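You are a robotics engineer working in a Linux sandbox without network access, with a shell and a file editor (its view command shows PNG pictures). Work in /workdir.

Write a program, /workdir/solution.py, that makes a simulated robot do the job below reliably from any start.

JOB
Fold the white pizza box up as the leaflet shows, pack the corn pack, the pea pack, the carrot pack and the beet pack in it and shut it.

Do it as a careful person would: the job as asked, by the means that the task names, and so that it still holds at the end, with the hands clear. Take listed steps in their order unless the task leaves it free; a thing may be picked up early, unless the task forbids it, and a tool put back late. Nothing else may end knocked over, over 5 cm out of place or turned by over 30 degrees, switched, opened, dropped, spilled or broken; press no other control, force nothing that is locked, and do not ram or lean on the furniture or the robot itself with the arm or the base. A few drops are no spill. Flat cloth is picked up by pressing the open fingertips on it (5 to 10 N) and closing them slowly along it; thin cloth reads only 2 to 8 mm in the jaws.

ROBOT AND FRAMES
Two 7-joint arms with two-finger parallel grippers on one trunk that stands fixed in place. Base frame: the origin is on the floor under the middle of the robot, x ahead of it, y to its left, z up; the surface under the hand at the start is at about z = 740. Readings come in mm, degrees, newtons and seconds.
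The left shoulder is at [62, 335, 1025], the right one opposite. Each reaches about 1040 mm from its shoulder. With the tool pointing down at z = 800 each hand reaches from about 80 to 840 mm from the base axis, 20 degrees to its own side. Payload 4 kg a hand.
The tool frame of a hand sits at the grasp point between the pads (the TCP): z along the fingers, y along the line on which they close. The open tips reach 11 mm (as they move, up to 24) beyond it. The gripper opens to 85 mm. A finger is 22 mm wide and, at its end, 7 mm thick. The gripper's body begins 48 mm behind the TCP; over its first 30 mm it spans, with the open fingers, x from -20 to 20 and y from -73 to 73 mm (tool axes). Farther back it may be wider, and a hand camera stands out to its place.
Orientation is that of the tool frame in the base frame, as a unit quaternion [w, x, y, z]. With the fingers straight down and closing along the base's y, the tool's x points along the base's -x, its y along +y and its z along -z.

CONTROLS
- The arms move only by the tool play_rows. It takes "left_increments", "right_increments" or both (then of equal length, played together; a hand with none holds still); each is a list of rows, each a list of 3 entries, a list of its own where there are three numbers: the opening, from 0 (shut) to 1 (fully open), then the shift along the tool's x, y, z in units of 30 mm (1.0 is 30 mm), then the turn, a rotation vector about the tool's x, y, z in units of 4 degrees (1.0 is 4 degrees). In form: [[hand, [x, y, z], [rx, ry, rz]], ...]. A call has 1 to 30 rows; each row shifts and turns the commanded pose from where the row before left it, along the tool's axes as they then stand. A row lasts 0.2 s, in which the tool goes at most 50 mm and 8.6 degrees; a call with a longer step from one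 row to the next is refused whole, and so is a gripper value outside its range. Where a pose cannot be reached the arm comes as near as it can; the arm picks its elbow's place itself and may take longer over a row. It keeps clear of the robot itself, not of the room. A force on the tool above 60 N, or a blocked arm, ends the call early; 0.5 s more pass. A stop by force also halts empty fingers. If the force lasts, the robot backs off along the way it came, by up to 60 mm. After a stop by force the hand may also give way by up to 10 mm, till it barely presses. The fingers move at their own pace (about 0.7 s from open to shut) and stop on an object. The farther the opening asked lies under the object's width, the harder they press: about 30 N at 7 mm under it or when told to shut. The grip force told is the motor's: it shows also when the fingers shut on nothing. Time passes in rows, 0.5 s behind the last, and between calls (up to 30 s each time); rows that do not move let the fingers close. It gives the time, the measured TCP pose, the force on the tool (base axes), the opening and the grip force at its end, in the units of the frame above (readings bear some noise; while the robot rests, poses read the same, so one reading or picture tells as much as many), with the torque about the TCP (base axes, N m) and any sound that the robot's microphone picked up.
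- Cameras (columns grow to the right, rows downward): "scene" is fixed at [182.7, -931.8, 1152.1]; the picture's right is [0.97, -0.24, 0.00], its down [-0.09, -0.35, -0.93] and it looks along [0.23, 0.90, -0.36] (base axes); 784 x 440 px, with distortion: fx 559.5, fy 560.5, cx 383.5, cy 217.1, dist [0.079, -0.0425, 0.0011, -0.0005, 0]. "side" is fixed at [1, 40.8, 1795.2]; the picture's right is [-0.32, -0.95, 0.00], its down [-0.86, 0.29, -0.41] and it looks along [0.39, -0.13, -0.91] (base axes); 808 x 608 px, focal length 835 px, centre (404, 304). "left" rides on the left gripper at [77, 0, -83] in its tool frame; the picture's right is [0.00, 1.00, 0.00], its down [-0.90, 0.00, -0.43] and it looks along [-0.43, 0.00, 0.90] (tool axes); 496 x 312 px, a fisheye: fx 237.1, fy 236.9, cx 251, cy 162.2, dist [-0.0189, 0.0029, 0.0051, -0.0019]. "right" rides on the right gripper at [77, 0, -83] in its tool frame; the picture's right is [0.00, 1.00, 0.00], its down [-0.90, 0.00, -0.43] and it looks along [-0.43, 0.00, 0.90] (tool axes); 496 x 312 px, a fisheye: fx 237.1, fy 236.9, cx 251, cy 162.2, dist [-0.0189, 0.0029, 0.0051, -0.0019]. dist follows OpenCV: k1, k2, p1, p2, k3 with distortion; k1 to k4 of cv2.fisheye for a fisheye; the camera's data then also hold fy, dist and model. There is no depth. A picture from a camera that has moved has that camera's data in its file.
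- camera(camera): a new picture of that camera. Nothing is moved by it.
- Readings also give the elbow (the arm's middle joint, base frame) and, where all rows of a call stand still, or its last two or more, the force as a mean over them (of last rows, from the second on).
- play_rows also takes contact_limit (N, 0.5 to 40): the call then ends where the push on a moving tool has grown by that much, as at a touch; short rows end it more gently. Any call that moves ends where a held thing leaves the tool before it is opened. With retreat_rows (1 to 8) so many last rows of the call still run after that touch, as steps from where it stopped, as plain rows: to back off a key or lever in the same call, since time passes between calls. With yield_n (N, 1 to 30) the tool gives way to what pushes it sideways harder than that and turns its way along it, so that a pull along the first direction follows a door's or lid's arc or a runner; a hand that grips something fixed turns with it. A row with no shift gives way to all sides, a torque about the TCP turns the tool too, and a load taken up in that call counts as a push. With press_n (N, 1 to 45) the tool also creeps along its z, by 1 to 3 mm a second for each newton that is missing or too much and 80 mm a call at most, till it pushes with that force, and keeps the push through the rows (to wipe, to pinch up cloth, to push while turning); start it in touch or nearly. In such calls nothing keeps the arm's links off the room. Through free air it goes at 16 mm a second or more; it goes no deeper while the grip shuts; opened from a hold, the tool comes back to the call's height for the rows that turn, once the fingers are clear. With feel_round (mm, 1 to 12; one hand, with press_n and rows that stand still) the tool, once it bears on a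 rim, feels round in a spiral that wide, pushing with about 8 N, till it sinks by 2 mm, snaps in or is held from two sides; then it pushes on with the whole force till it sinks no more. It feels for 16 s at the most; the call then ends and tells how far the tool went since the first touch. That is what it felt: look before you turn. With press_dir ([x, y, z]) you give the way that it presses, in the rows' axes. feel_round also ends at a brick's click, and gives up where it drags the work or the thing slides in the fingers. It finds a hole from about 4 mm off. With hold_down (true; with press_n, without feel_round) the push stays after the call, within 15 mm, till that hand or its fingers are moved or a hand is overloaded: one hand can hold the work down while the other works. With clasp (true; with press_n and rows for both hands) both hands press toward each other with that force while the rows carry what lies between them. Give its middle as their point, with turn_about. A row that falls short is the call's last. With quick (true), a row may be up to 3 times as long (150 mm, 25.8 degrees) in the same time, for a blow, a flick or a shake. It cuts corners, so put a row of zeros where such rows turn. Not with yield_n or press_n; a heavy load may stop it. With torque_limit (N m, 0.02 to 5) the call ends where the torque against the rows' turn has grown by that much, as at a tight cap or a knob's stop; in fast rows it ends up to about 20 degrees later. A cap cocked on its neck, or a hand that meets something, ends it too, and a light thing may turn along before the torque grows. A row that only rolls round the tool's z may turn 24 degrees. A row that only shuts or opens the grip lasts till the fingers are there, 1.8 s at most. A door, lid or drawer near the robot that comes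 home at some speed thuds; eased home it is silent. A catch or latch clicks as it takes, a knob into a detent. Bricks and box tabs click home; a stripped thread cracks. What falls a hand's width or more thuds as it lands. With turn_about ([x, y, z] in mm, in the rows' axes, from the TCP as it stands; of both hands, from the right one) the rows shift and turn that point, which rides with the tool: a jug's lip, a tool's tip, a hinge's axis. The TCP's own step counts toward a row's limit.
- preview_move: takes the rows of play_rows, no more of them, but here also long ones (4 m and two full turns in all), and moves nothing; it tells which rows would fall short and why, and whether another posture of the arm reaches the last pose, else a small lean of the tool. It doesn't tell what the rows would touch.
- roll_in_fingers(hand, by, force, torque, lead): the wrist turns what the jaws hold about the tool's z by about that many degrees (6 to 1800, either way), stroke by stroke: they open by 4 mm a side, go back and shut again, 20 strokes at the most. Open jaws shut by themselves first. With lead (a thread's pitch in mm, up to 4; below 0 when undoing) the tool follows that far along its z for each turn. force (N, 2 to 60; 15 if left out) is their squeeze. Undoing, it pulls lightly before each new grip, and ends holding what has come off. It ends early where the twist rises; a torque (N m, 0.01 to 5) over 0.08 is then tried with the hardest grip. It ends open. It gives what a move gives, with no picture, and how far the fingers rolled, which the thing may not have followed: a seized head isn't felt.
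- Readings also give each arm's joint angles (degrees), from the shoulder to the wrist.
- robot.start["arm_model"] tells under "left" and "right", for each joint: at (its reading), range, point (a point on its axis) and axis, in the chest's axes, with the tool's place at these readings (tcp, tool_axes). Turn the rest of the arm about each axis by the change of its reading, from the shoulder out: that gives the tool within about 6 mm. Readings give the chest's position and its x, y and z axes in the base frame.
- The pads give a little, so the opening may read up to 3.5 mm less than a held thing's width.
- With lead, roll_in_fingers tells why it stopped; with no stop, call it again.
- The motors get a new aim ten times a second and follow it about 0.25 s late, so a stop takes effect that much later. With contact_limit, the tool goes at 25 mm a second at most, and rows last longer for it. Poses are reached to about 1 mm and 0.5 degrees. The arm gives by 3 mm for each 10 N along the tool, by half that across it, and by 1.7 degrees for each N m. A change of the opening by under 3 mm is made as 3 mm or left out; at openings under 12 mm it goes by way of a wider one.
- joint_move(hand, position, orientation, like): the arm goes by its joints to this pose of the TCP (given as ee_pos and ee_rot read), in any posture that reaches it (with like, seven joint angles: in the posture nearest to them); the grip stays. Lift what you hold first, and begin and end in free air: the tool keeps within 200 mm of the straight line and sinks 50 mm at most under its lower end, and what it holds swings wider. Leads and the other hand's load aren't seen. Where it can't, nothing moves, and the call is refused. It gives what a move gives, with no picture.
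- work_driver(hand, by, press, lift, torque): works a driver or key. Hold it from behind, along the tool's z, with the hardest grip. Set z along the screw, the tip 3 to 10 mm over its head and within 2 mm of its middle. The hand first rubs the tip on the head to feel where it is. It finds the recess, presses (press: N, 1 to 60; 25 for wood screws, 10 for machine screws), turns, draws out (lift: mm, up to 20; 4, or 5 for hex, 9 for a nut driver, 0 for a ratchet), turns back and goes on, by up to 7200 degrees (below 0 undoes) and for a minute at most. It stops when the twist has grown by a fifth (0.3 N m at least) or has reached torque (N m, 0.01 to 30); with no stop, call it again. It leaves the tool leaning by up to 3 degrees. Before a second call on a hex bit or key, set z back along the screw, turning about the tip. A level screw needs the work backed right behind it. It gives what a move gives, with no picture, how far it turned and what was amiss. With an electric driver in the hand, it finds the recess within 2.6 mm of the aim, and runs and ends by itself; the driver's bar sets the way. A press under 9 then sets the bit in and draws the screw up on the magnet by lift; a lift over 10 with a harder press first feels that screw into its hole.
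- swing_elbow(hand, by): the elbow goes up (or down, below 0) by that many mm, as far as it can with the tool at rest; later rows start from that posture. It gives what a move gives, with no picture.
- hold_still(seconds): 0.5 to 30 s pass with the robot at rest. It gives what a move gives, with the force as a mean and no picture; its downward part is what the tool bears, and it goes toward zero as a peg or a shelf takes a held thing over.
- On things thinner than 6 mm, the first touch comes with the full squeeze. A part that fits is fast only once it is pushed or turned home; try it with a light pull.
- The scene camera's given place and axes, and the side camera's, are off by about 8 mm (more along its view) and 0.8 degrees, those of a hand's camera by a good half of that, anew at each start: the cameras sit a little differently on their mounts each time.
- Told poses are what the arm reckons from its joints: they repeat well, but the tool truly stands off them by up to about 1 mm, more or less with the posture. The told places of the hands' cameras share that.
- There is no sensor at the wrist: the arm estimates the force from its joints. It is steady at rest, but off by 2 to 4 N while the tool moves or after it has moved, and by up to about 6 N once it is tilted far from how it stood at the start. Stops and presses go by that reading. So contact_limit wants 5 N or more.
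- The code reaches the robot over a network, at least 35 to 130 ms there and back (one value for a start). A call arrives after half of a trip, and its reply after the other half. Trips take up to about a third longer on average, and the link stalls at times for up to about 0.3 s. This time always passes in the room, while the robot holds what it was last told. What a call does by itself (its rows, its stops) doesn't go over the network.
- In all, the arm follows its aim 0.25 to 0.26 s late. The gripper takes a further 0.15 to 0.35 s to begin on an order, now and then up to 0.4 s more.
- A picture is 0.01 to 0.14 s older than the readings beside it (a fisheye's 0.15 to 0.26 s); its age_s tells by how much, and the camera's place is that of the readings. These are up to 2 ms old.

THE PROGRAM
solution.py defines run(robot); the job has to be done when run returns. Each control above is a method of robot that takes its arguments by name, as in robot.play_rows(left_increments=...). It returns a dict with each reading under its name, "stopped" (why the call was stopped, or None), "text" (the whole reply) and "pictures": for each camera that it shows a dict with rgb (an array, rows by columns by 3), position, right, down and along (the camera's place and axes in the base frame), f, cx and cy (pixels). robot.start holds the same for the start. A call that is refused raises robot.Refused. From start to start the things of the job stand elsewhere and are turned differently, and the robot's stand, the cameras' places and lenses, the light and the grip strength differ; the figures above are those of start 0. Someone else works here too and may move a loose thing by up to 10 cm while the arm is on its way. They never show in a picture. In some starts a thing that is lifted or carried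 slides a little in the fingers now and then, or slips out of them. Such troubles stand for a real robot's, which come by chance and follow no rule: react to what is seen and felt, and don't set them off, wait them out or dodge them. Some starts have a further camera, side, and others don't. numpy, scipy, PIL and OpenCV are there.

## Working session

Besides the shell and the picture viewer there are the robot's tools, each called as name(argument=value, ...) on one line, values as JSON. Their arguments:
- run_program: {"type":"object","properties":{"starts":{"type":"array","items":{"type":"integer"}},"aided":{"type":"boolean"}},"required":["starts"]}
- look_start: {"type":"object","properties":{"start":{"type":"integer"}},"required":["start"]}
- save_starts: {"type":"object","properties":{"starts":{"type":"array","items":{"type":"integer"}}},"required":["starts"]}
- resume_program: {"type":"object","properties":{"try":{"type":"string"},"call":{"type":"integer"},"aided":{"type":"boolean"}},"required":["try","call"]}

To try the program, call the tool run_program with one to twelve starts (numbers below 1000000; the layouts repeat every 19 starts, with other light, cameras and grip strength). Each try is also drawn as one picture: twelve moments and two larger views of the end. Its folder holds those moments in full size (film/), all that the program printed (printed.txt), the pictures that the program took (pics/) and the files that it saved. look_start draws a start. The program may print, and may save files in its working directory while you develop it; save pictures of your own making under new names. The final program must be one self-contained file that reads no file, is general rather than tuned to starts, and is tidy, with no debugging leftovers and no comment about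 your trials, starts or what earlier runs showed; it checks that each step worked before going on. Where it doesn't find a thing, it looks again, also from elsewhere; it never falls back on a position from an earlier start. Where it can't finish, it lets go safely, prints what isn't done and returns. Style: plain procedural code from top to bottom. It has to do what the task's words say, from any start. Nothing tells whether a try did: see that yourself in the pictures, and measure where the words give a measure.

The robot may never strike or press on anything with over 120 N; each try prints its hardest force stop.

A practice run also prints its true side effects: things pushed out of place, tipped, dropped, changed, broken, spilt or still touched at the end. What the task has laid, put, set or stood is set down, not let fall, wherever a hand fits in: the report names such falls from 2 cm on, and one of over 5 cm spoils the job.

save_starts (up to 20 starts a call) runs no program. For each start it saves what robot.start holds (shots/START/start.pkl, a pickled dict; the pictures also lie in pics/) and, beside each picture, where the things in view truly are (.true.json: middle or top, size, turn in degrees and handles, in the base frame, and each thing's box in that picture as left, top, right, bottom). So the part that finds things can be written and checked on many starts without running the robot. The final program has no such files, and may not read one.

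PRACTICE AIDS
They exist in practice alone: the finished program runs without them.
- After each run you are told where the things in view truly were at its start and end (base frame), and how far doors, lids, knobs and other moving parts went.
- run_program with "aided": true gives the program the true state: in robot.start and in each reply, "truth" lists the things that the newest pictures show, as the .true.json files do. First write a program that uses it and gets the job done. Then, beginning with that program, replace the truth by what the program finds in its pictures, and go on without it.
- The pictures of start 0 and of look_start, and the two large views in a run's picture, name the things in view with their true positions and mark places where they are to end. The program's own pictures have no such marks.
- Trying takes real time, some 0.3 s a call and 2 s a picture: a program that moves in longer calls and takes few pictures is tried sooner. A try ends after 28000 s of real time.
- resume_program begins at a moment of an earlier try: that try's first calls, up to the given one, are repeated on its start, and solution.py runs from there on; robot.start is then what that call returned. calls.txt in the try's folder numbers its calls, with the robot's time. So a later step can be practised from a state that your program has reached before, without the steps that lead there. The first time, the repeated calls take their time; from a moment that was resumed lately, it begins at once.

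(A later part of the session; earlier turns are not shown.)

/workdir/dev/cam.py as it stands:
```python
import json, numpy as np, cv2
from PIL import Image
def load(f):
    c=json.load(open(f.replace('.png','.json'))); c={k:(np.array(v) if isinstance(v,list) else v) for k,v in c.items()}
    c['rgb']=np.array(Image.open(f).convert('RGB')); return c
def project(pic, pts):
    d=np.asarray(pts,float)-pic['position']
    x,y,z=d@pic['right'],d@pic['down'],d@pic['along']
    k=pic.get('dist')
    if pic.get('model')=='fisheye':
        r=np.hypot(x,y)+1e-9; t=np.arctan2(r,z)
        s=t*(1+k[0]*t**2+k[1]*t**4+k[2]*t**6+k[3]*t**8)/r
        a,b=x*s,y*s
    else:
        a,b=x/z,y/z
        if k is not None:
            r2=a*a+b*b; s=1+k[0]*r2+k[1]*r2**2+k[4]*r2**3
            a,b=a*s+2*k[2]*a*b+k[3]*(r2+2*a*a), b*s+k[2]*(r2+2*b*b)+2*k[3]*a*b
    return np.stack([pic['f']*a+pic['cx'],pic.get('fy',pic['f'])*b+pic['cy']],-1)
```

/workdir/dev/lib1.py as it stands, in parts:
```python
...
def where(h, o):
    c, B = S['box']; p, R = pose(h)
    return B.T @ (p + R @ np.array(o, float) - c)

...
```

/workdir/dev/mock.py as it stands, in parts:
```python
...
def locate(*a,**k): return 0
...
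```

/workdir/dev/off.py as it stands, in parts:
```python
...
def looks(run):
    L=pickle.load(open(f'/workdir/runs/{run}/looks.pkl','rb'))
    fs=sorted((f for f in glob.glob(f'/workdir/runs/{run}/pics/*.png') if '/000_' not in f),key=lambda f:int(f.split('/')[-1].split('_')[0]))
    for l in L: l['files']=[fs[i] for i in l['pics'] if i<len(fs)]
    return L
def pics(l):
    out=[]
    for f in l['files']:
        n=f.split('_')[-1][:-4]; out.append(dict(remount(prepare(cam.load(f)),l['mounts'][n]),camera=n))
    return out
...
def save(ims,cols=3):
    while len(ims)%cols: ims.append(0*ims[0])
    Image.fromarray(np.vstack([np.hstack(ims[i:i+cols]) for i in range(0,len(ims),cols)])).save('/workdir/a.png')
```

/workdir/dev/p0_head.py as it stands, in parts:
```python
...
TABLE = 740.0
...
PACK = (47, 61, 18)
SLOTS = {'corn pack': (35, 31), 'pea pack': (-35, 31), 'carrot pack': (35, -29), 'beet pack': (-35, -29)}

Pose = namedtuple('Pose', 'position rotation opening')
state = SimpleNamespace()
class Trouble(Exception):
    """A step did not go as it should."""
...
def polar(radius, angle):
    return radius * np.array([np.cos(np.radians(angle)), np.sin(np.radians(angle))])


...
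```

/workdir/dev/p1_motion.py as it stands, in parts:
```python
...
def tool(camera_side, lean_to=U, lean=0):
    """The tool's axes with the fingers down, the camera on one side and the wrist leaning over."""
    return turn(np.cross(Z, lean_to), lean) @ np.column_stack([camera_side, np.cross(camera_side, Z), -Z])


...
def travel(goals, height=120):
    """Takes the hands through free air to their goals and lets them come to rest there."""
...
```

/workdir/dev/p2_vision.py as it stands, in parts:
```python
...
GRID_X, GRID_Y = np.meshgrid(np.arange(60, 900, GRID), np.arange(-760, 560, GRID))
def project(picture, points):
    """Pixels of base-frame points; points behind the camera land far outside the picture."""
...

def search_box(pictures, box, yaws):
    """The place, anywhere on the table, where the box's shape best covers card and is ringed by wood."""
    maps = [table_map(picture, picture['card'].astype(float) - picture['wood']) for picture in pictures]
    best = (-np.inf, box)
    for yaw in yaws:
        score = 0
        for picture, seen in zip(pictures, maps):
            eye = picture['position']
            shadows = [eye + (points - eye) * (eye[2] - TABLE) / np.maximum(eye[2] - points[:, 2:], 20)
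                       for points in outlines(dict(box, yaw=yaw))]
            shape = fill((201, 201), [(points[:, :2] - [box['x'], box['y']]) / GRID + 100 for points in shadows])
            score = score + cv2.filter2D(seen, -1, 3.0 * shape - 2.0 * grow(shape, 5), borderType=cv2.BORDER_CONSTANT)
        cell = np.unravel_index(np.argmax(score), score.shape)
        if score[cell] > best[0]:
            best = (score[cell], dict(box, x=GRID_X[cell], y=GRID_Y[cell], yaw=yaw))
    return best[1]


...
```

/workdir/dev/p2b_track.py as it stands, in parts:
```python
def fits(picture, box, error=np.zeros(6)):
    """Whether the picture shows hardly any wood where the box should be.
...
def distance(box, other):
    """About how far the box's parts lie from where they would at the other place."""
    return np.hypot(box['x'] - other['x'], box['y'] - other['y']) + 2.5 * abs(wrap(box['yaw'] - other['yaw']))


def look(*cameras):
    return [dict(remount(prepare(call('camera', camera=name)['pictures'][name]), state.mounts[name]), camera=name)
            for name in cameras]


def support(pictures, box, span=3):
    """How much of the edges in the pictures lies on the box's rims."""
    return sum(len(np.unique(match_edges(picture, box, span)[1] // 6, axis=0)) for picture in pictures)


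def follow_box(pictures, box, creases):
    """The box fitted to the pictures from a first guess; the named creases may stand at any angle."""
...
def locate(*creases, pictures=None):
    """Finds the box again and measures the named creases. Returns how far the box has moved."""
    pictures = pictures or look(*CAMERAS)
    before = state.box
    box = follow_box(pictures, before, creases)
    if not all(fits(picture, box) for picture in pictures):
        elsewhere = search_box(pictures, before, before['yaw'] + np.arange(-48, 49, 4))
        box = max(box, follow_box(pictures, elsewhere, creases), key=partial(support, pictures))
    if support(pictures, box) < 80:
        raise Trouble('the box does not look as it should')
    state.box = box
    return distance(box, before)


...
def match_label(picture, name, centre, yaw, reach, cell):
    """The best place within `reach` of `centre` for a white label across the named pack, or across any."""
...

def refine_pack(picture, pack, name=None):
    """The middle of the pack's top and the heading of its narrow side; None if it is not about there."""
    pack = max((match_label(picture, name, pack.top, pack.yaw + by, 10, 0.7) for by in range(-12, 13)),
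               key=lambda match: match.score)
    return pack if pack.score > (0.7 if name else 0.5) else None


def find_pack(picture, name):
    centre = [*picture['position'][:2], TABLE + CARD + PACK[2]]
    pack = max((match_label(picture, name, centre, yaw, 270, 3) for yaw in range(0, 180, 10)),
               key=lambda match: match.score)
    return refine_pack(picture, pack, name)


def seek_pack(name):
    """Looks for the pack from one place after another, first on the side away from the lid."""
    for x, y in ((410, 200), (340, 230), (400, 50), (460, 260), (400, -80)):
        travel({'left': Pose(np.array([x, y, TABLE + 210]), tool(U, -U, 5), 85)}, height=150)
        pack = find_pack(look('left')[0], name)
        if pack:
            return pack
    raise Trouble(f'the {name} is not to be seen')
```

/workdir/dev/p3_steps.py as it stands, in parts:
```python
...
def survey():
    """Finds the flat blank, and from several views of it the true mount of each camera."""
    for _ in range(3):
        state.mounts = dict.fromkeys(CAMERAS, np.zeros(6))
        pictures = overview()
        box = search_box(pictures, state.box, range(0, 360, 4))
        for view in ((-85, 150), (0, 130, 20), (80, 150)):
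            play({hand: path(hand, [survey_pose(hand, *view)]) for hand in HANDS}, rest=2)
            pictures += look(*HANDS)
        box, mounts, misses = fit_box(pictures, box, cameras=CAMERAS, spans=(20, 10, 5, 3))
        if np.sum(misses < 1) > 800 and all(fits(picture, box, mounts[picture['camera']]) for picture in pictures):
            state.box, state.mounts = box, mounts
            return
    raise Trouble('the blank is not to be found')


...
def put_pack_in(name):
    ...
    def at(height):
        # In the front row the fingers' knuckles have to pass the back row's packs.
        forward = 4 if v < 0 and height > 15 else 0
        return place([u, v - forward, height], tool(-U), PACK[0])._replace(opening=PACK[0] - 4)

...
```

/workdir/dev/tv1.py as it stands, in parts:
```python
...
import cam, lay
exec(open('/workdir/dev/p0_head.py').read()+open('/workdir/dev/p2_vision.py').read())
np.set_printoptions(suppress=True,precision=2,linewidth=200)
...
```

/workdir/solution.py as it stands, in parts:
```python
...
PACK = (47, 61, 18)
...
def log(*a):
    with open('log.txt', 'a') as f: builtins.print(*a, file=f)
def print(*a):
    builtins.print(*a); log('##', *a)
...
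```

```bash
cd /workdir && sed -i "s/# In the front row the fingers' knuckles have to pass the back row's packs./# In the front row the inner finger first has to get past the pack behind it./" dev/p3_steps.py && sed -i "s/(35, 31)/(34, 31)/; s/(-35, 31)/(-34, 31)/; s/(35, -29)/(34, -29)/; s/(-35, -29)/(-34, -29)/" dev/p0_head.py && ./mk
```

```text
1162 solution.py
```

run_program(starts=[112,113,114,115,116,117], aided=true)

```text
start 112: the program ran to its end; ended at 771 s after 517 calls; force stops 0; side effects: none; picture: runs/043_start112/film.png
truly, at the start (base frame, mm): white pizza box middle [424.0, -173.0, 741.0], turned 174.0 degrees; corn pack middle [464.0, 269.0, 753.0], turned -152.0 degrees; white pizza box inside top [424.0, -174.0, 743.0], turned 174.0 degrees; pea pack middle [393.0, 236.0, 753.0], turned -157.0 degrees; carrot pack middle [505.0, 183.0, 753.0], turned -159.0 degrees; beet pack middle [434.0, 149.0, 753.0], turned -153.0 degrees; pack tray middle [449.0, 209.0, 745.0], turned -155.0 degrees; white pizza box left side middle [530.0, -184.0, 741.0], turned to -0.0 degrees (shut 90.0, open 0.0); white pizza box left front ear middle [542.0, -72.0, 741.0], turned to -0.0 degrees (shut 90.0, open 0.0); white pizza box front wall middle [435.0, -62.0, 741.0], turned to -0.0 degrees (shut 90.0, open 0.0); white pizza box wall top middle [438.0, -33.0, 741.0], turned to -0.0 degrees (shut 90.0, open 0.0); box folding leaflet middle [765.0, -206.0, 873.0], turned -91.0 degrees; white pizza box inner wall middle [441.0, -5.0, 741.0], turned to 0.0 degrees (shut 90.0, open 0.0); white pizza box left back ear middle [519.0, -294.0, 741.0], turned to 0.0 degrees (shut 90.0, open 0.0); white pizza box back wall middle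 [413.0, -284.0, 741.0], turned to -0.0 degrees (shut 90.0, open 0.0); white pizza box right side middle [318.0, -162.0, 741.0], turned to -0.0 degrees (shut 90.0, open 0.0)
truly, at the end (base frame, mm): white pizza box middle [442.0, -45.0, 741.0], turned 179.0 degrees; corn pack middle [410.0, -78.0, 752.0], turned -90.0 degrees; white pizza box inside top [442.0, -47.0, 743.0], turned 179.0 degrees; pea pack middle [478.0, -79.0, 752.0], turned -91.0 degrees; carrot pack middle [410.0, -14.0, 752.0], turned -91.0 degrees; beet pack middle [478.0, -16.0, 752.0], turned -91.0 degrees; white pizza box wall top middle [443.0, 39.0, 791.0], turned to 92.9 degrees (shut 90.0, open 0.0); white pizza box lid middle [442.0, -52.0, 789.0], turned to 93.8 degrees (shut 90.0, open 0.0); white pizza box right front ear middle [391.0, 39.0, 767.0], turned to 89.6 degrees (shut 90.0, open 0.0); white pizza box lid flap middle [443.0, 30.0, 767.0], turned to 85.9 degrees (shut 90.0, open 0.0); white pizza box front wall middle [443.0, 42.0, 767.0], turned to 89.4 degrees (shut 90.0, open 0.0); white pizza box inner wall middle [443.0, 35.0, 766.0], turned to 86.2 degrees (shut 90.0, open 0.0); white pizza box right lid wing middle [366.0, -48.0, 770.0], turned to 94.4 degrees (shut 90.0, open 0.0); white pizza box left front ear middle [496.0, 37.0, 767.0], turned to 89.6 degrees (shut 90.0, open 0.0); white pizza box right side middle [360.0, -43.0, 767.0], turned to 89.8 degrees (shut 90.0, open 0.0); white pizza box left lid wing middle [516.0, -51.0, 770.0], turned to 97.0 degrees (shut 90.0, open 0.0)
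truly, parts that move: white pizza box left side turns from 90 (shut) to 0 (open) degrees: -0 at the start, -0 to 141.6 on the way, 89.8 at the end; white pizza box left front ear turns from 90 (shut) to 0 (open) degrees: -0 at the start, -14.7 to 155.9 on the way, 89.6 at the end; white pizza box front wall turns from 90 (shut) to 0 (open) degrees: -0 at the start, -0 to 91.5 on the way, 89.4 at the end; white pizza box wall top turns from 90 (shut) to 0 (open) degrees: -0 at the start, -0 to 95.3 on the way, 92.9 at the end; white pizza box inner wall turns from 90 (shut) to 0 (open) degrees: 0 at the start, 0 to 119 on the way, 86.2 at the end; white pizza box left back ear turns from 90 (shut) to 0 (open) degrees: 0 at the start, -14.7 to 156.9 on the way, 89.4 at the end; white pizza box back wall turns from 90 (shut) to 0 (open) degrees: -0 at the start, -1.6 to 90.5 on the way, 87.6 at the end; white pizza box right side turns from 90 (shut) to 0 (open) degrees: -0 at the start, -0 to 141.6 on the way, 89.8 at the end
The box is folded, packed and shut.

start 113: the program ran to its end; ended at 855 s after 602 calls; force stops 0; side effects: none; picture: runs/043_start113/film.png
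truly, at the start (base frame, mm): white pizza box middle [432.0, -138.0, 741.0], turned 166.0 degrees; corn pack middle [500.0, 278.0, 753.0], turned 177.0 degrees; white pizza box inside top [432.0, -140.0, 743.0], turned 166.0 degrees; pea pack middle [423.0, 285.0, 753.0], turned 172.0 degrees; carrot pack middle [491.0, 182.0, 753.0], turned 170.0 degrees; beet pack middle [413.0, 190.0, 753.0], turned 176.0 degrees; white pizza box right front ear middle [357.0, -3.0, 741.0], turned to -0.0 degrees (shut 90.0, open 0.0); white pizza box front wall middle [460.0, -30.0, 741.0], turned to -0.0 degrees (shut 90.0, open 0.0); white pizza box right side middle [329.0, -112.0, 741.0], turned to 0.0 degrees (shut 90.0, open 0.0); white pizza box wall top middle [467.0, -3.0, 741.0], turned to -0.0 degrees (shut 90.0, open 0.0); white pizza box inner wall middle [474.0, 24.0, 741.0], turned to 0.0 degrees (shut 90.0, open 0.0); white pizza box left front ear middle [564.0, -56.0, 741.0], turned to -0.0 degrees (shut 90.0, open 0.0); white pizza box right back ear middle [302.0, -220.0, 741.0], turned to 0.0 degrees (shut 90.0, open 0.0); white pizza box left side middle [536.0, -165.0, 741.0], turned to -0.0 degrees (shut 90.0, open 0.0); white pizza box back wall middle [405.0, -247.0, 741.0], turned to -0.0 degrees (shut 90.0, open 0.0); pack tray middle [457.0, 234.0, 745.0], turned 174.0 degrees
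truly, at the end (base frame, mm): white pizza box middle [441.0, -41.0, 741.0], turned 178.0 degrees; corn pack middle [402.0, -73.0, 752.0], turned 88.0 degrees; white pizza box inside top [441.0, -43.0, 743.0], turned 178.0 degrees; pea pack middle [472.0, -76.0, 752.0], turned 89.0 degrees; carrot pack middle [406.0, -10.0, 752.0], turned 88.0 degrees; beet pack middle [472.0, -12.0, 752.0], turned 87.0 degrees; white pizza box wall top middle [443.0, 42.0, 791.0], turned to 92.7 degrees (shut 90.0, open 0.0); white pizza box lid middle [440.0, -48.0, 789.0], turned to 94.3 degrees (shut 90.0, open 0.0); white pizza box right front ear middle [391.0, 44.0, 767.0], turned to 89.6 degrees (shut 90.0, open 0.0); white pizza box front wall middle [444.0, 45.0, 767.0], turned to 89.4 degrees (shut 90.0, open 0.0); white pizza box inner wall middle [443.0, 38.0, 767.0], turned to 86.5 degrees (shut 90.0, open 0.0); white pizza box lid flap middle [443.0, 34.0, 766.0], turned to 85.4 degrees (shut 90.0, open 0.0); white pizza box right lid wing middle [365.0, -43.0, 769.0], turned to 94.5 degrees (shut 90.0, open 0.0); white pizza box right side middle [359.0, -39.0, 767.0], turned to 89.8 degrees (shut 90.0, open 0.0); white pizza box left front ear middle [496.0, 40.0, 767.0], turned to 89.6 degrees (shut 90.0, open 0.0); white pizza box left lid wing middle [516.0, -48.0, 769.0], turned to 95.6 degrees (shut 90.0, open 0.0)
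truly, parts that move: white pizza box right front ear turns from 90 (shut) to 0 (open) degrees: -0 at the start, -12.6 to 154.9 on the way, 89.6 at the end; white pizza box front wall turns from 90 (shut) to 0 (open) degrees: -0 at the start, -0 to 91.7 on the way, 89.4 at the end; white pizza box right side turns from 90 (shut) to 0 (open) degrees: 0 at the start, 0 to 140.6 on the way, 89.8 at the end; white pizza box wall top turns from 90 (shut) to 0 (open) degrees: -0 at the start, -0 to 95.2 on the way, 92.7 at the end; white pizza box inner wall turns from 90 (shut) to 0 (open) degrees: 0 at the start, 0 to 120.2 on the way, 86.5 at the end; white pizza box left front ear turns from 90 (shut) to 0 (open) degrees: -0 at the start, -14.1 to 155.5 on the way, 89.6 at the end; white pizza box right back ear turns from 90 (shut) to 0 (open) degrees: 0 at the start, -12.6 to 156.4 on the way, 89.4 at the end; white pizza box left side turns from 90 (shut) to 0 (open) degrees: -0 at the start, -0 to 141.3 on the way, 89.8 at the end
The box is folded, packed and shut.

start 114: the program ran to its end; ended at 823 s after 542 calls; force stops 0; side effects: none; picture: runs/043_start114/film.png
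truly, at the start (base frame, mm): white pizza box middle [387.0, -125.0, 741.0], turned -173.0 degrees; corn pack middle [336.0, 221.0, 753.0], turned -88.0 degrees; white pizza box inside top [387.0, -127.0, 743.0], turned -173.0 degrees; pea pack middle [334.0, 143.0, 753.0], turned -93.0 degrees; carrot pack middle [432.0, 219.0, 753.0], turned -95.0 degrees; beet pack middle [430.0, 141.0, 753.0], turned -89.0 degrees; white pizza box left side middle [493.0, -112.0, 741.0], turned to -0.0 degrees (shut 90.0, open 0.0); white pizza box back wall middle [401.0, -236.0, 741.0], turned to -0.0 degrees (shut 90.0, open 0.0); white pizza box left back ear middle [507.0, -222.0, 741.0], turned to 0.0 degrees (shut 90.0, open 0.0); white pizza box front wall middle [373.0, -14.0, 741.0], turned to -0.0 degrees (shut 90.0, open 0.0); white pizza box left front ear middle [478.0, 0.0, 741.0], turned to -0.0 degrees (shut 90.0, open 0.0); box folding leaflet middle [701.0, -128.0, 873.0], turned -91.0 degrees; pack tray middle [383.0, 181.0, 745.0], turned -91.0 degrees; white pizza box right side middle [281.0, -139.0, 741.0], turned to -0.0 degrees (shut 90.0, open 0.0); white pizza box wall top middle [369.0, 14.0, 741.0], turned to -0.0 degrees (shut 90.0, open 0.0); white pizza box right back ear middle [295.0, -249.0, 741.0], turned to 0.0 degrees (shut 90.0, open 0.0)
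truly, at the end (base frame, mm): white pizza box middle [427.0, -45.0, 741.0], turned 179.0 degrees; corn pack middle [393.0, -78.0, 752.0], turned -91.0 degrees; white pizza box inside top [427.0, -47.0, 743.0], turned 179.0 degrees; pea pack middle [462.0, -80.0, 752.0], turned -91.0 degrees; carrot pack middle [397.0, -14.0, 752.0], turned -92.0 degrees; beet pack middle [463.0, -16.0, 752.0], turned -91.0 degrees; white pizza box wall top middle [429.0, 38.0, 791.0], turned to 92.7 degrees (shut 90.0, open 0.0); white pizza box lid middle [427.0, -52.0, 789.0], turned to 94.2 degrees (shut 90.0, open 0.0); white pizza box front wall middle [429.0, 42.0, 767.0], turned to 89.4 degrees (shut 90.0, open 0.0); white pizza box inner wall middle [429.0, 34.0, 767.0], turned to 86.4 degrees (shut 90.0, open 0.0); white pizza box right front ear middle [377.0, 40.0, 767.0], turned to 89.6 degrees (shut 90.0, open 0.0); white pizza box lid flap middle [429.0, 30.0, 766.0], turned to 85.5 degrees (shut 90.0, open 0.0); white pizza box left front ear middle [481.0, 37.0, 767.0], turned to 89.6 degrees (shut 90.0, open 0.0); white pizza box right lid wing middle [352.0, -48.0, 769.0], turned to 95.5 degrees (shut 90.0, open 0.0); white pizza box right side middle [345.0, -43.0, 767.0], turned to 89.8 degrees (shut 90.0, open 0.0); white pizza box left lid wing middle [502.0, -51.0, 769.0], turned to 96.8 degrees (shut 90.0, open 0.0)
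truly, parts that move: white pizza box left side turns from 90 (shut) to 0 (open) degrees: -0 at the start, -0 to 139.6 on the way, 89.8 at the end; white pizza box back wall turns from 90 (shut) to 0 (open) degrees: -0 at the start, -1.6 to 90.5 on the way, 87.6 at the end; white pizza box left back ear turns from 90 (shut) to 0 (open) degrees: 0 at the start, -10.4 to 156.5 on the way, 89.4 at the end; white pizza box front wall turns from 90 (shut) to 0 (open) degrees: -0 at the start, -0 to 91.6 on the way, 89.4 at the end; white pizza box left front ear turns from 90 (shut) to 0 (open) degrees: -0 at the start, -10.4 to 156.2 on the way, 89.6 at the end; white pizza box right side turns from 90 (shut) to 0 (open) degrees: -0 at the start, -0 to 142.1 on the way, 89.8 at the end; white pizza box wall top turns from 90 (shut) to 0 (open) degrees: -0 at the start, -0 to 95.3 on the way, 92.7 at the end; white pizza box right back ear turns from 90 (shut) to 0 (open) degrees: 0 at the start, -16.8 to 157.4 on the way, 89.4 at the end
The box is folded, packed and shut.

start 115: the program ran to its end; ended at 797 s after 534 calls; force stops 0; side effects: none; picture: runs/043_start115/film.png
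truly, at the start (base frame, mm): white pizza box middle [394.0, -195.0, 741.0], turned 175.0 degrees; corn pack middle [384.0, 171.0, 753.0], turned 55.0 degrees; white pizza box inside top [394.0, -197.0, 743.0], turned 175.0 degrees; pea pack middle [433.0, 232.0, 753.0], turned 50.0 degrees; carrot pack middle [309.0, 230.0, 753.0], turned 48.0 degrees; beet pack middle [358.0, 291.0, 753.0], turned 54.0 degrees; white pizza box wall top middle [407.0, -56.0, 741.0], turned to -0.0 degrees (shut 90.0, open 0.0); white pizza box inner wall middle [410.0, -28.0, 741.0], turned to 0.0 degrees (shut 90.0, open 0.0); white pizza box front wall middle [405.0, -84.0, 741.0], turned to -0.0 degrees (shut 90.0, open 0.0); pack tray middle [371.0, 231.0, 745.0], turned 52.0 degrees; white pizza box right front ear middle [299.0, -73.0, 741.0], turned to -0.0 degrees (shut 90.0, open 0.0); white pizza box left front ear middle [511.0, -93.0, 741.0], turned to -0.0 degrees (shut 90.0, open 0.0); white pizza box right side middle [288.0, -185.0, 741.0], turned to -0.0 degrees (shut 90.0, open 0.0); white pizza box left side middle [500.0, -205.0, 741.0], turned to -0.0 degrees (shut 90.0, open 0.0); white pizza box back wall middle [384.0, -307.0, 741.0], turned to -0.0 degrees (shut 90.0, open 0.0); white pizza box right back ear middle [278.0, -296.0, 741.0], turned to 0.0 degrees (shut 90.0, open 0.0)
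truly, at the end (base frame, mm): white pizza box middle [420.0, -40.0, 741.0], turned -180.0 degrees; corn pack middle [385.0, -75.0, 752.0], turned 91.0 degrees; white pizza box inside top [420.0, -42.0, 743.0], turned -180.0 degrees; pea pack middle [452.0, -74.0, 752.0], turned 91.0 degrees; carrot pack middle [384.0, -10.0, 752.0], turned 90.0 degrees; beet pack middle [453.0, -10.0, 752.0], turned 90.0 degrees; white pizza box wall top middle [419.0, 43.0, 791.0], turned to 91.0 degrees (shut 90.0, open 0.0); white pizza box lid middle [420.0, -48.0, 789.0], turned to 94.4 degrees (shut 90.0, open 0.0); white pizza box inner wall middle [419.0, 39.0, 767.0], turned to 88.2 degrees (shut 90.0, open 0.0); white pizza box front wall middle [419.0, 46.0, 767.0], turned to 89.4 degrees (shut 90.0, open 0.0); white pizza box lid flap middle [419.0, 35.0, 765.0], turned to 85.4 degrees (shut 90.0, open 0.0); white pizza box left front ear middle [471.0, 43.0, 767.0], turned to 89.6 degrees (shut 90.0, open 0.0); white pizza box right lid wing middle [345.0, -45.0, 769.0], turned to 95.6 degrees (shut 90.0, open 0.0); white pizza box right side middle [338.0, -41.0, 767.0], turned to 89.8 degrees (shut 90.0, open 0.0); white pizza box left lid wing middle [494.0, -45.0, 769.0], turned to 97.0 degrees (shut 90.0, open 0.0); white pizza box left side middle [501.0, -40.0, 767.0], turned to 89.8 degrees (shut 90.0, open 0.0)
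truly, parts that move: white pizza box wall top turns from 90 (shut) to 0 (open) degrees: -0 at the start, -0 to 95.3 on the way, 91 at the end; white pizza box inner wall turns from 90 (shut) to 0 (open) degrees: 0 at the start, 0 to 120.5 on the way, 88.2 at the end; white pizza box front wall turns from 90 (shut) to 0 (open) degrees: -0 at the start, -0 to 91.3 on the way, 89.4 at the end; white pizza box right front ear turns from 90 (shut) to 0 (open) degrees: -0 at the start, -18.6 to 157.8 on the way, 89.6 at the end; white pizza box left front ear turns from 90 (shut) to 0 (open) degrees: -0 at the start, -13.3 to 154.4 on the way, 89.6 at the end; white pizza box right side turns from 90 (shut) to 0 (open) degrees: -0 at the start, -0 to 142.8 on the way, 89.8 at the end; white pizza box left side turns from 90 (shut) to 0 (open) degrees: -0 at the start, -0 to 141 on the way, 89.8 at the end; white pizza box back wall turns from 90 (shut) to 0 (open) degrees: -0 at the start, -1.6 to 90.5 on the way, 87.6 at the end
Setback: the beet pack is not between the fingers
The box is folded, packed and shut.

start 116: the program ran to its end; ended at 859 s after 572 calls; force stops 0; side effects: none; picture: runs/043_start116/film.png
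truly, at the start (base frame, mm): white pizza box middle [448.0, -135.0, 741.0], turned 141.0 degrees; corn pack middle [497.0, 144.0, 753.0], turned 98.0 degrees; white pizza box inside top [447.0, -137.0, 743.0], turned 141.0 degrees; pea pack middle [490.0, 222.0, 753.0], turned 93.0 degrees; carrot pack middle [402.0, 136.0, 753.0], turned 91.0 degrees; beet pack middle [395.0, 214.0, 753.0], turned 97.0 degrees; white pizza box left side middle [531.0, -202.0, 741.0], turned to -0.0 degrees (shut 90.0, open 0.0); white pizza box left back ear middle [461.0, -289.0, 741.0], turned to 0.0 degrees (shut 90.0, open 0.0); pack tray middle [446.0, 179.0, 745.0], turned 95.0 degrees; white pizza box left front ear middle [602.0, -115.0, 741.0], turned to -0.0 degrees (shut 90.0, open 0.0); white pizza box back wall middle [378.0, -222.0, 741.0], turned to -0.0 degrees (shut 90.0, open 0.0); white pizza box front wall middle [518.0, -48.0, 741.0], turned to -0.0 degrees (shut 90.0, open 0.0); box folding leaflet middle [763.0, -211.0, 873.0], turned -98.0 degrees; white pizza box wall top middle [536.0, -26.0, 741.0], turned to -0.0 degrees (shut 90.0, open 0.0); white pizza box right side middle [365.0, -68.0, 741.0], turned to 0.0 degrees (shut 90.0, open 0.0); white pizza box inner wall middle [554.0, -5.0, 741.0], turned to -0.0 degrees (shut 90.0, open 0.0)
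truly, at the end (base frame, mm): white pizza box middle [442.0, -47.0, 741.0], turned 179.0 degrees; corn pack middle [407.0, -80.0, 752.0], turned 89.0 degrees; white pizza box inside top [442.0, -49.0, 743.0], turned 179.0 degrees; pea pack middle [474.0, -82.0, 752.0], turned 89.0 degrees; carrot pack middle [408.0, -16.0, 752.0], turned 89.0 degrees; beet pack middle [476.0, -18.0, 752.0], turned 89.0 degrees; white pizza box wall top middle [444.0, 36.0, 791.0], turned to 93.2 degrees (shut 90.0, open 0.0); white pizza box lid middle [442.0, -54.0, 789.0], turned to 94.3 degrees (shut 90.0, open 0.0); white pizza box right front ear middle [392.0, 38.0, 767.0], turned to 89.6 degrees (shut 90.0, open 0.0); white pizza box front wall middle [444.0, 40.0, 767.0], turned to 89.4 degrees (shut 90.0, open 0.0); white pizza box inner wall middle [444.0, 33.0, 766.0], turned to 86.0 degrees (shut 90.0, open 0.0); white pizza box lid flap middle [444.0, 28.0, 766.0], turned to 85.5 degrees (shut 90.0, open 0.0); white pizza box right lid wing middle [366.0, -50.0, 769.0], turned to 94.9 degrees (shut 90.0, open 0.0); white pizza box left front ear middle [496.0, 35.0, 767.0], turned to 89.6 degrees (shut 90.0, open 0.0); white pizza box right side middle [360.0, -45.0, 767.0], turned to 89.8 degrees (shut 90.0, open 0.0); white pizza box left lid wing middle [516.0, -53.0, 769.0], turned to 96.5 degrees (shut 90.0, open 0.0)
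truly, parts that move: white pizza box left side turns from 90 (shut) to 0 (open) degrees: -0 at the start, -0 to 139.9 on the way, 89.8 at the end; white pizza box left back ear turns from 90 (shut) to 0 (open) degrees: 0 at the start, -11 to 157.3 on the way, 89.4 at the end; white pizza box left front ear turns from 90 (shut) to 0 (open) degrees: -0 at the start, -11.1 to 156.5 on the way, 89.6 at the end; white pizza box back wall turns from 90 (shut) to 0 (open) degrees: -0 at the start, -1.6 to 90.5 on the way, 87.6 at the end; white pizza box front wall turns from 90 (shut) to 0 (open) degrees: -0 at the start, -0 to 91.7 on the way, 89.4 at the end; white pizza box wall top turns from 90 (shut) to 0 (open) degrees: -0 at the start, -0 to 95.4 on the way, 93.2 at the end; white pizza box right side turns from 90 (shut) to 0 (open) degrees: 0 at the start, 0 to 141.7 on the way, 89.8 at the end; white pizza box inner wall turns from 90 (shut) to 0 (open) degrees: -0 at the start, -0 to 120 on the way, 86 at the end
The box is folded, packed and shut.

start 117: the program ran to its end; ended at 822 s after 546 calls; force stops 0; side effects: none; picture: runs/043_start117/film.png
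truly, at the start (base frame, mm): white pizza box middle [442.0, -176.0, 741.0], turned -150.0 degrees; corn pack middle [370.0, 275.0, 753.0], turned -115.0 degrees; white pizza box inside top [442.0, -177.0, 743.0], turned -150.0 degrees; pea pack middle [333.0, 207.0, 753.0], turned -120.0 degrees; carrot pack middle [455.0, 230.0, 753.0], turned -122.0 degrees; beet pack middle [418.0, 161.0, 753.0], turned -116.0 degrees; white pizza box wall top middle [372.0, -54.0, 741.0], turned to -0.0 degrees (shut 90.0, open 0.0); white pizza box inner wall middle [358.0, -30.0, 741.0], turned to 0.0 degrees (shut 90.0, open 0.0); white pizza box front wall middle [386.0, -79.0, 741.0], turned to -0.0 degrees (shut 90.0, open 0.0); pack tray middle [394.0, 218.0, 745.0], turned -118.0 degrees; white pizza box left front ear middle [478.0, -25.0, 741.0], turned to -0.0 degrees (shut 90.0, open 0.0); white pizza box right front ear middle [293.0, -131.0, 741.0], turned to -0.0 degrees (shut 90.0, open 0.0); white pizza box left side middle [534.0, -123.0, 741.0], turned to -0.0 degrees (shut 90.0, open 0.0); white pizza box right side middle [349.0, -229.0, 741.0], turned to -0.0 degrees (shut 90.0, open 0.0); white pizza box back wall middle [497.0, -273.0, 741.0], turned to -0.0 degrees (shut 90.0, open 0.0); white pizza box left back ear middle [589.0, -219.0, 741.0], turned to 0.0 degrees (shut 90.0, open 0.0)
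truly, at the end (base frame, mm): white pizza box middle [420.0, -42.0, 741.0], turned -180.0 degrees; corn pack middle [388.0, -76.0, 752.0], turned -89.0 degrees; white pizza box inside top [420.0, -44.0, 743.0], turned -180.0 degrees; pea pack middle [453.0, -74.0, 752.0], turned -89.0 degrees; carrot pack middle [388.0, -13.0, 752.0], turned -89.0 degrees; beet pack middle [456.0, -11.0, 752.0], turned -89.0 degrees; white pizza box wall top middle [420.0, 41.0, 791.0], turned to 91.2 degrees (shut 90.0, open 0.0); white pizza box lid middle [420.0, -49.0, 789.0], turned to 94.0 degrees (shut 90.0, open 0.0); white pizza box inner wall middle [420.0, 37.0, 767.0], turned to 88.0 degrees (shut 90.0, open 0.0); white pizza box front wall middle [420.0, 45.0, 767.0], turned to 89.4 degrees (shut 90.0, open 0.0); white pizza box lid flap middle [420.0, 33.0, 766.0], turned to 85.8 degrees (shut 90.0, open 0.0); white pizza box right front ear middle [367.0, 41.0, 767.0], turned to 89.6 degrees (shut 90.0, open 0.0); white pizza box left front ear middle [472.0, 41.0, 767.0], turned to 89.6 degrees (shut 90.0, open 0.0); white pizza box right lid wing middle [345.0, -47.0, 770.0], turned to 95.3 degrees (shut 90.0, open 0.0); white pizza box right side middle [339.0, -43.0, 767.0], turned to 89.8 degrees (shut 90.0, open 0.0); white pizza box left lid wing middle [495.0, -46.0, 770.0], turned to 96.4 degrees (shut 90.0, open 0.0)
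truly, parts that move: white pizza box wall top turns from 90 (shut) to 0 (open) degrees: -0 at the start, -0 to 95.2 on the way, 91.2 at the end; white pizza box inner wall turns from 90 (shut) to 0 (open) degrees: 0 at the start, 0 to 119.9 on the way, 88 at the end; white pizza box front wall turns from 90 (shut) to 0 (open) degrees: -0 at the start, -0 to 92 on the way, 89.4 at the end; white pizza box left front ear turns from 90 (shut) to 0 (open) degrees: -0 at the start, -14.4 to 155.1 on the way, 89.6 at the end; white pizza box right front ear turns from 90 (shut) to 0 (open) degrees: -0 at the start, -13.8 to 157.3 on the way, 89.6 at the end; white pizza box left side turns from 90 (shut) to 0 (open) degrees: -0 at the start, -0 to 141.5 on the way, 89.8 at the end; white pizza box right side turns from 90 (shut) to 0 (open) degrees: -0 at the start, -0 to 141.2 on the way, 89.8 at the end; white pizza box back wall turns from 90 (shut) to 0 (open) degrees: -0 at the start, -1 to 90.5 on the way, 87.6 at the end
Setback: the pea pack has slipped out
The box is folded, packed and shut.
```

```bash
cd /workdir; cp solution.py dev/sol_043.py; cat > rv <<'E'
#!/usr/bin/env python3
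import sys,glob,re,collections
for pre in sys.argv[1:]:
  for f in sorted(glob.glob(f'/workdir/runs/{pre}*/log.txt')):
    L=open(f).read().splitlines(); out=[]; cnt=collections.defaultdict(list); 
    for i,l in enumerate(L):
        m=re.match(r'  LOOK (\d+) \S+ moved (\S+) ?(\w+:\S+)? +err (\S+),(\S+)/(\S+)',l)
        if m:
            if m[3]: k,v=m[3].split(':'); cnt[k].append(v)
            if max(abs(float(m[4])),abs(float(m[5])),2*abs(float(m[6])))>2.5: out.append('L%s err %s,%s/%s'%(m[1],m[4],m[5],m[6]))
            if m[3] and (e:=re.search(r' %s([+-]\d+)'%k,l)) and abs(int(e[1]))>5: out.append('L%s %s%s'%(m[1],k,e[1]))
        m=re.match(r'  PACK (\d+) (\w+) pack (None|\S+ s(\S+))',l)
        if m and (not m[4] or float(m[4])<0.74): out.append('P%s %s %s'%(m[1],m[2],m[4]))
        if 'out of reach' in l: out.append(' '.join(l.split()[:3])+' REACH')
    el=[int(x) for x in re.findall(r'ELBOW (\d+)','\n'.join(L))]
    print(f.split('/')[-2],'drags',sum('drag:' in l for l in L),'elbow',max(el,default=0),*['%s:%s'%(k,','.join(v)) for k,v in cnt.items() if len(v)>2+(k=='BW')],'|','; '.join(out))
E
chmod +x rv; ./rv 042 043; ./lg 115 | grep -B7 "not between" | cut -c1-150; ./lg 117 | grep -B3 "slipped" | cut -c1-150
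```

```text
042_start12 drags 5 elbow 0 | L30 FRW+17; P49 corn 0.69; L65 LID+24
042_start13 drags 3 elbow 392 | P44 corn None; P45 corn None
042_start15 drags 2 elbow 0 | P42 corn None; P47 pea None
042_start16 drags 5 elbow 0 | P46 corn 0.70
043_start112 drags 5 elbow 374 | 
043_start113 drags 10 elbow 0 | P60 corn 0.65; P64 pea 0.57; P67 carrot None; P73 beet None; P74 beet None
043_start114 drags 7 elbow 0 | P53 corn 0.73
043_start115 drags 5 elbow 0 | L45 BW-7
043_start116 drags 9 elbow 399 | P56 corn None; P62 pea 0.73
043_start117 drags 6 elbow 0 | 
459 682s seek_pack:3 L tip 27,-245,199 F 1,2,-1 w85.1  
  PACK 58 beet pack 359.0,291.0/54 s0.85 err 1.0,-0.0/0 
461 685s take_pack:3 L tip 82,-333,81 F -0,-0,-0 w66.0  
  PACK 59 beet pack 359.2,290.0/54 s0.86 err 1.2,-1.0/0 
463 687s take_pack:9 L tip 82,-334,37 F -1,-0,0 w66.0 beet=377,204,753/53/0 
464 689s take_pack:10 L tip 82,-333,12 F 1,-0,0 w66.0  
465 690s take_pack:11 L tip 82,-333,7 F 1,-0,0 w43.2  
## Setback: the beet pack is not between the fingers
443 667s take_pack:11 L tip 103,-253,7 F 0,-1,-1 w46.7 pea =333,206,753/-120/0 
444 669s put_pack_in:10 L tip 37,-119,74 F -1,-2,-0 w42.9 pea =363,106,749/-115/0 STOP stopped in row 6 (left hand): the held thing left the tool; the
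445 671s put_pack_in:10 L tip -34,31,75 F 1,1,-2 w42.9 R tip -3,322,251 F -0,-0,-0 w85.1  
## Setback: the pea pack has slipped out
```

```bash
cd /workdir && ./lg 116 ELBOW | cut -c1-100 | head -5; ./lg 13 ELBOW | cut -c1-100| head -4; cat > dev/tv5.py <<'E'
exec(open('/workdir/dev/off.py').read())
rng=np.random.default_rng(0)
for run in sys.argv[1:]:
    n=0; out=[]
    for i,l in enumerate(looks(run)):
        if l['kind']!='box' or l['names'] or 'after' not in l: continue
        b=dict(l['before']); d=polar(rng.uniform(15,100),rng.uniform(0,360)); a=rng.uniform(-15,15)*rng.integers(2)
        b['x']+=d[0]; b['y']+=d[1]; b['yaw']+=a
        state.box=b; state.locked=l['locked']; P=pics(l); n+=1
        try: locate(pictures=P)
        except Trouble: out.append('%d LOST'%i); continue
        e=np.array([state.box[k]-l['after'][k] for k in('x','y','yaw')])
        if abs(e).max()>2.5: out.append('%d d%s/%.0f e%s'%(i,d.round(),a,e.round()))
    print(run,n,*out,sep='; ')
E
export OMP_NUM_THREADS=1; (timeout 500 python3 dev/tv5.py 043_start112 043_start113 043_start114 > /tmp/a.txt &  timeout 500 python3 dev/tv5.py 043_start115 043_start116 043_start117 > /tmp/b.txt; wait); cat /tmp/a.txt /tmp/b.txt
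cat > /tmp/v.py <<'E'
exec(open('/workdir/dev/off.py').read())
ims=[]
for run,i in (('042_start13',44),('042_start15',42),('042_start15',47),('043_start113',67),('043_start113',73),('043_start116',56)):
    l=looks(run)[i]; p=pics(l)[-1]; t=l['T'][l['name']]; k=l['near'][0]
    tt=SimpleNamespace(top=np.array([*t['centre'][:2],760.8]),yaw=t['yaw'])
    f=lambda n,k:max(match_label(p,n,k.top,k.yaw+by,10,0.7).score for by in range(-12,13,2))
    print(run,l['name'],'coarse %.2f off %.0f'%(k.score,np.linalg.norm(k.top-tt.top)),'true named %.2f raw %.2f'%(f(l['name'],tt),f(None,tt)))
    c=project(p,tt.top).round().astype(int); im=cv2.getRectSubPix(p['rgb'].astype(np.uint8),(160,120),tuple(map(float,c))); ims.append(cv2.resize(im,None,fx=2,fy=2))
save(ims)
E
python3 /tmp/v.py
```

```text
1 2s overview:5 L tip -29,-390,248 F -1,0,-0 w85.3 ELBOW 398 box=448,-135/141 corn=497,144,753/98/0 
2 3s overview:5 R tip -30,64,274 F -0,-0,1 w85.3 ELBOW 399  
3 10s overview:8 R tip 13,235,269 F -0,-2,0 w85.3 q -16,-1,-8,114,-2,55,9 ELBOW 399  
1 1s overview:5 L tip -30,-386,263 F 0,-1,-0 w85.3 ELBOW 392 box=343,-165/176 corn=417,166,753/75/0 
2 2s overview:5 R tip -30,33,263 F -1,2,-0 w85.3 ELBOW 391  
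3 10s overview:8 R tip 13,235,269 F 1,0,-1 w85.3 q -16,-1,-9,114,-2,55,8 ELBOW 392  
043_start112; 30; 16 d[-34.  56.]/-0 e[ 1. 21. -3.]; 36 d[-51.  26.]/4 e[-25.   1.   5.]; 58 d[57. 78.]/14 e[ -1. -29.  -0.]; 62 d[ 40. -81.]/-0 e[ 1. 55.  0.]
043_start113; 41; 5 d[-3. 63.]/-8 e[ 1. 24. -0.]; 18 d[-11. -37.]/13 e[ 6. -2. -1.]; 23 d[17. 38.]/11 e[ 8. -0. -0.]; 27 d[ 41. -26.]/0 e[ 8. -0. -1.]; 47 d[ 47. -29.]/8 e[ 307. -118.    8.]; 53 d[-30.  66.]/0 e[ 1.  7. -0.]
043_start114; 34; 32 d[-81. -35.]/-0 e[-5. -0.  1.]; 37 d[ 40. -15.]/-0 e[ 4.  0. -1.]; 40 LOST
043_start115; 31; 9 d[48. -1.]/14 e[ 4. -5.  3.]; 11 d[-43. -59.]/6 e[-4.  0.  1.]; 34 LOST; 48 d[-56. -10.]/9 e[-4. -0. -1.]
043_start116; 38; 0 d[-58. -51.]/-0 e[-3. -3. -0.]; 9 d[ 66. -17.]/-4 e[25. -3. -4.]; 16 d[41. 22.]/0 e[ 7. -0. -1.]; 26 d[ 41. -26.]/0 e[22. -1. -0.]; 44 d[-23.  19.]/-13 e[327. -90.  -8.]; 59 d[-59. -66.]/-0 e[ 1. 27.  1.]; 63 d[-30.  66.]/0 e[ -2. -56.   0.]; 71 d[21. 61.]/0 e[ -1. -45.  -0.]; 73 d[56. -4.]/-0 e[-0. -3. -0.]
043_start117; 33; 11 d[ 32. -67.]/0 e[ 1. -7. -0.]
042_start13 corn pack coarse 0.59 off 1 true named 0.65 raw 0.77
042_start15 corn pack coarse 0.49 off 14 true named 0.49 raw 0.60
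042_start15 pea pack coarse 0.52 off 1 true named 0.57 raw 0.57
043_start113 carrot pack coarse 0.65 off 3 true named 0.67 raw 0.67
043_start113 beet pack coarse 0.87 off 57 true named 0.85 raw 0.85
043_start116 corn pack coarse 0.40 off 191 true named 0.40 raw 0.44
```

View /workdir/a.png

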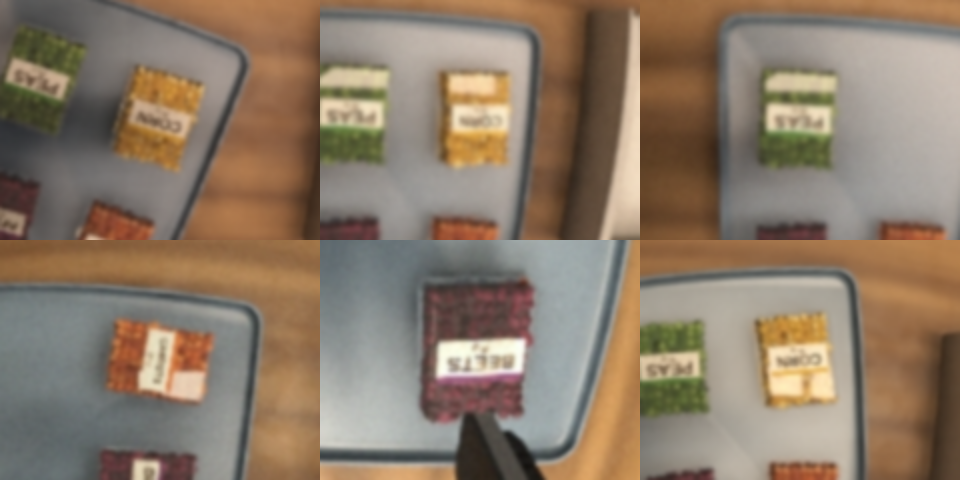

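```bash
cd /workdir && python3 - <<'E'
s=open('dev/p2_vision.py').read()+'@@@@'+open('dev/p2b_track.py').read()
s=s.replace('''def search_box(pictures, box, yaws):
    """The place, anywhere on the table, where the box's shape best covers card and is ringed by wood."""''','''def search_box(pictures, box, reach, swivel):
    """The place, within `reach` and `swivel` of the box's, where its shape best covers card and is ringed by wood."""''')
s=s.replace("""    for yaw in yaws:
        score = 0
""","""    for yaw in box['yaw'] + np.arange(-swivel, swivel + 1, 4):
        score = np.where(np.hypot(GRID_X - box['x'], GRID_Y - box['y']) < reach, 0, -np.inf)
""")
a=s.index("    box = follow_box(pictures, before, creases)\n"); b=s.index("    if support(pictures, box) < 80")
s=s[:a]+"""    box = follow_box(pictures, before, creases)
    if distance(box, before) > 8 or not all(fits(picture, box) for picture in pictures):
        found = search_box(pictures, before | {name: box[name] for name in creases}, 130, 40)
        guesses = [found | {'x': found['x'] + x, 'y': found['y'] + y} for x, y in ((0, 0), (15, 0), (-15, 0), (0, 25), (0, -25))]
        other = max((follow_box(pictures, guess, ()) for guess in guesses), key=partial(support, pictures))
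        if support(pictures, other) > 1.05 * support(pictures, box):
            box = follow_box(pictures, other, creases)
"""+s[b:]
s=s.replace('''def refine_pack(picture, pack, name=None):''','''def refine_pack(picture, pack, name=None, least=0.5):''').replace("(0.7 if name else 0.5)","least")
s=s.replace("def find_pack(picture, name):","def find_pack(picture, name, least):").replace("return refine_pack(picture, pack, name)","return refine_pack(picture, pack, name, least)")
a=s.index("    for x, y in ((410, 200)"); b=s.index("    raise Trouble(f'the {name} is not to be seen')")
s=s[:a]+"""    for height, least in ((210, 0.7), (260, 0.6)):
        for x, y in ((410, 200), (340, 230), (400, 50), (460, 260), (400, -80)):
            travel({'left': Pose(np.array([x, y, TABLE + height]), tool(U, -U, 5), 85)}, height=150)
            pack = find_pack(look('left')[0], name, least)
            if pack:
                return pack
"""+s[b:]
a,b=s.split('@@@@'); open('dev/p2_vision.py','w').write(a); open('dev/p2b_track.py','w').write(b)
s=open('dev/p3_steps.py').read()
s=s.replace("search_box(pictures, state.box, range(0, 360, 4))","search_box(pictures, state.box, np.inf, 180)")
open('dev/p3_steps.py','w').write(s)
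E
export OMP_NUM_THREADS=1; time (timeout 550 python3 dev/tv5.py 043_start112 043_start113 043_start114 > /tmp/a.txt &  timeout 550 python3 dev/tv5.py 043_start115 043_start116 043_start117 > /tmp/b.txt; wait); cat /tmp/a.txt /tmp/b.txt
```

```text
043_start112; 30
043_start113; 41; 47 d[ 47. -29.]/8 e[ 78.  -7. -20.]
043_start114; 34
043_start115; 31
043_start116; 38; 0 d[-58. -51.]/-0 e[-3. -3. -0.]
043_start117; 33
real	2m28.543s
user	4m52.588s
sys	0m0.318s
```

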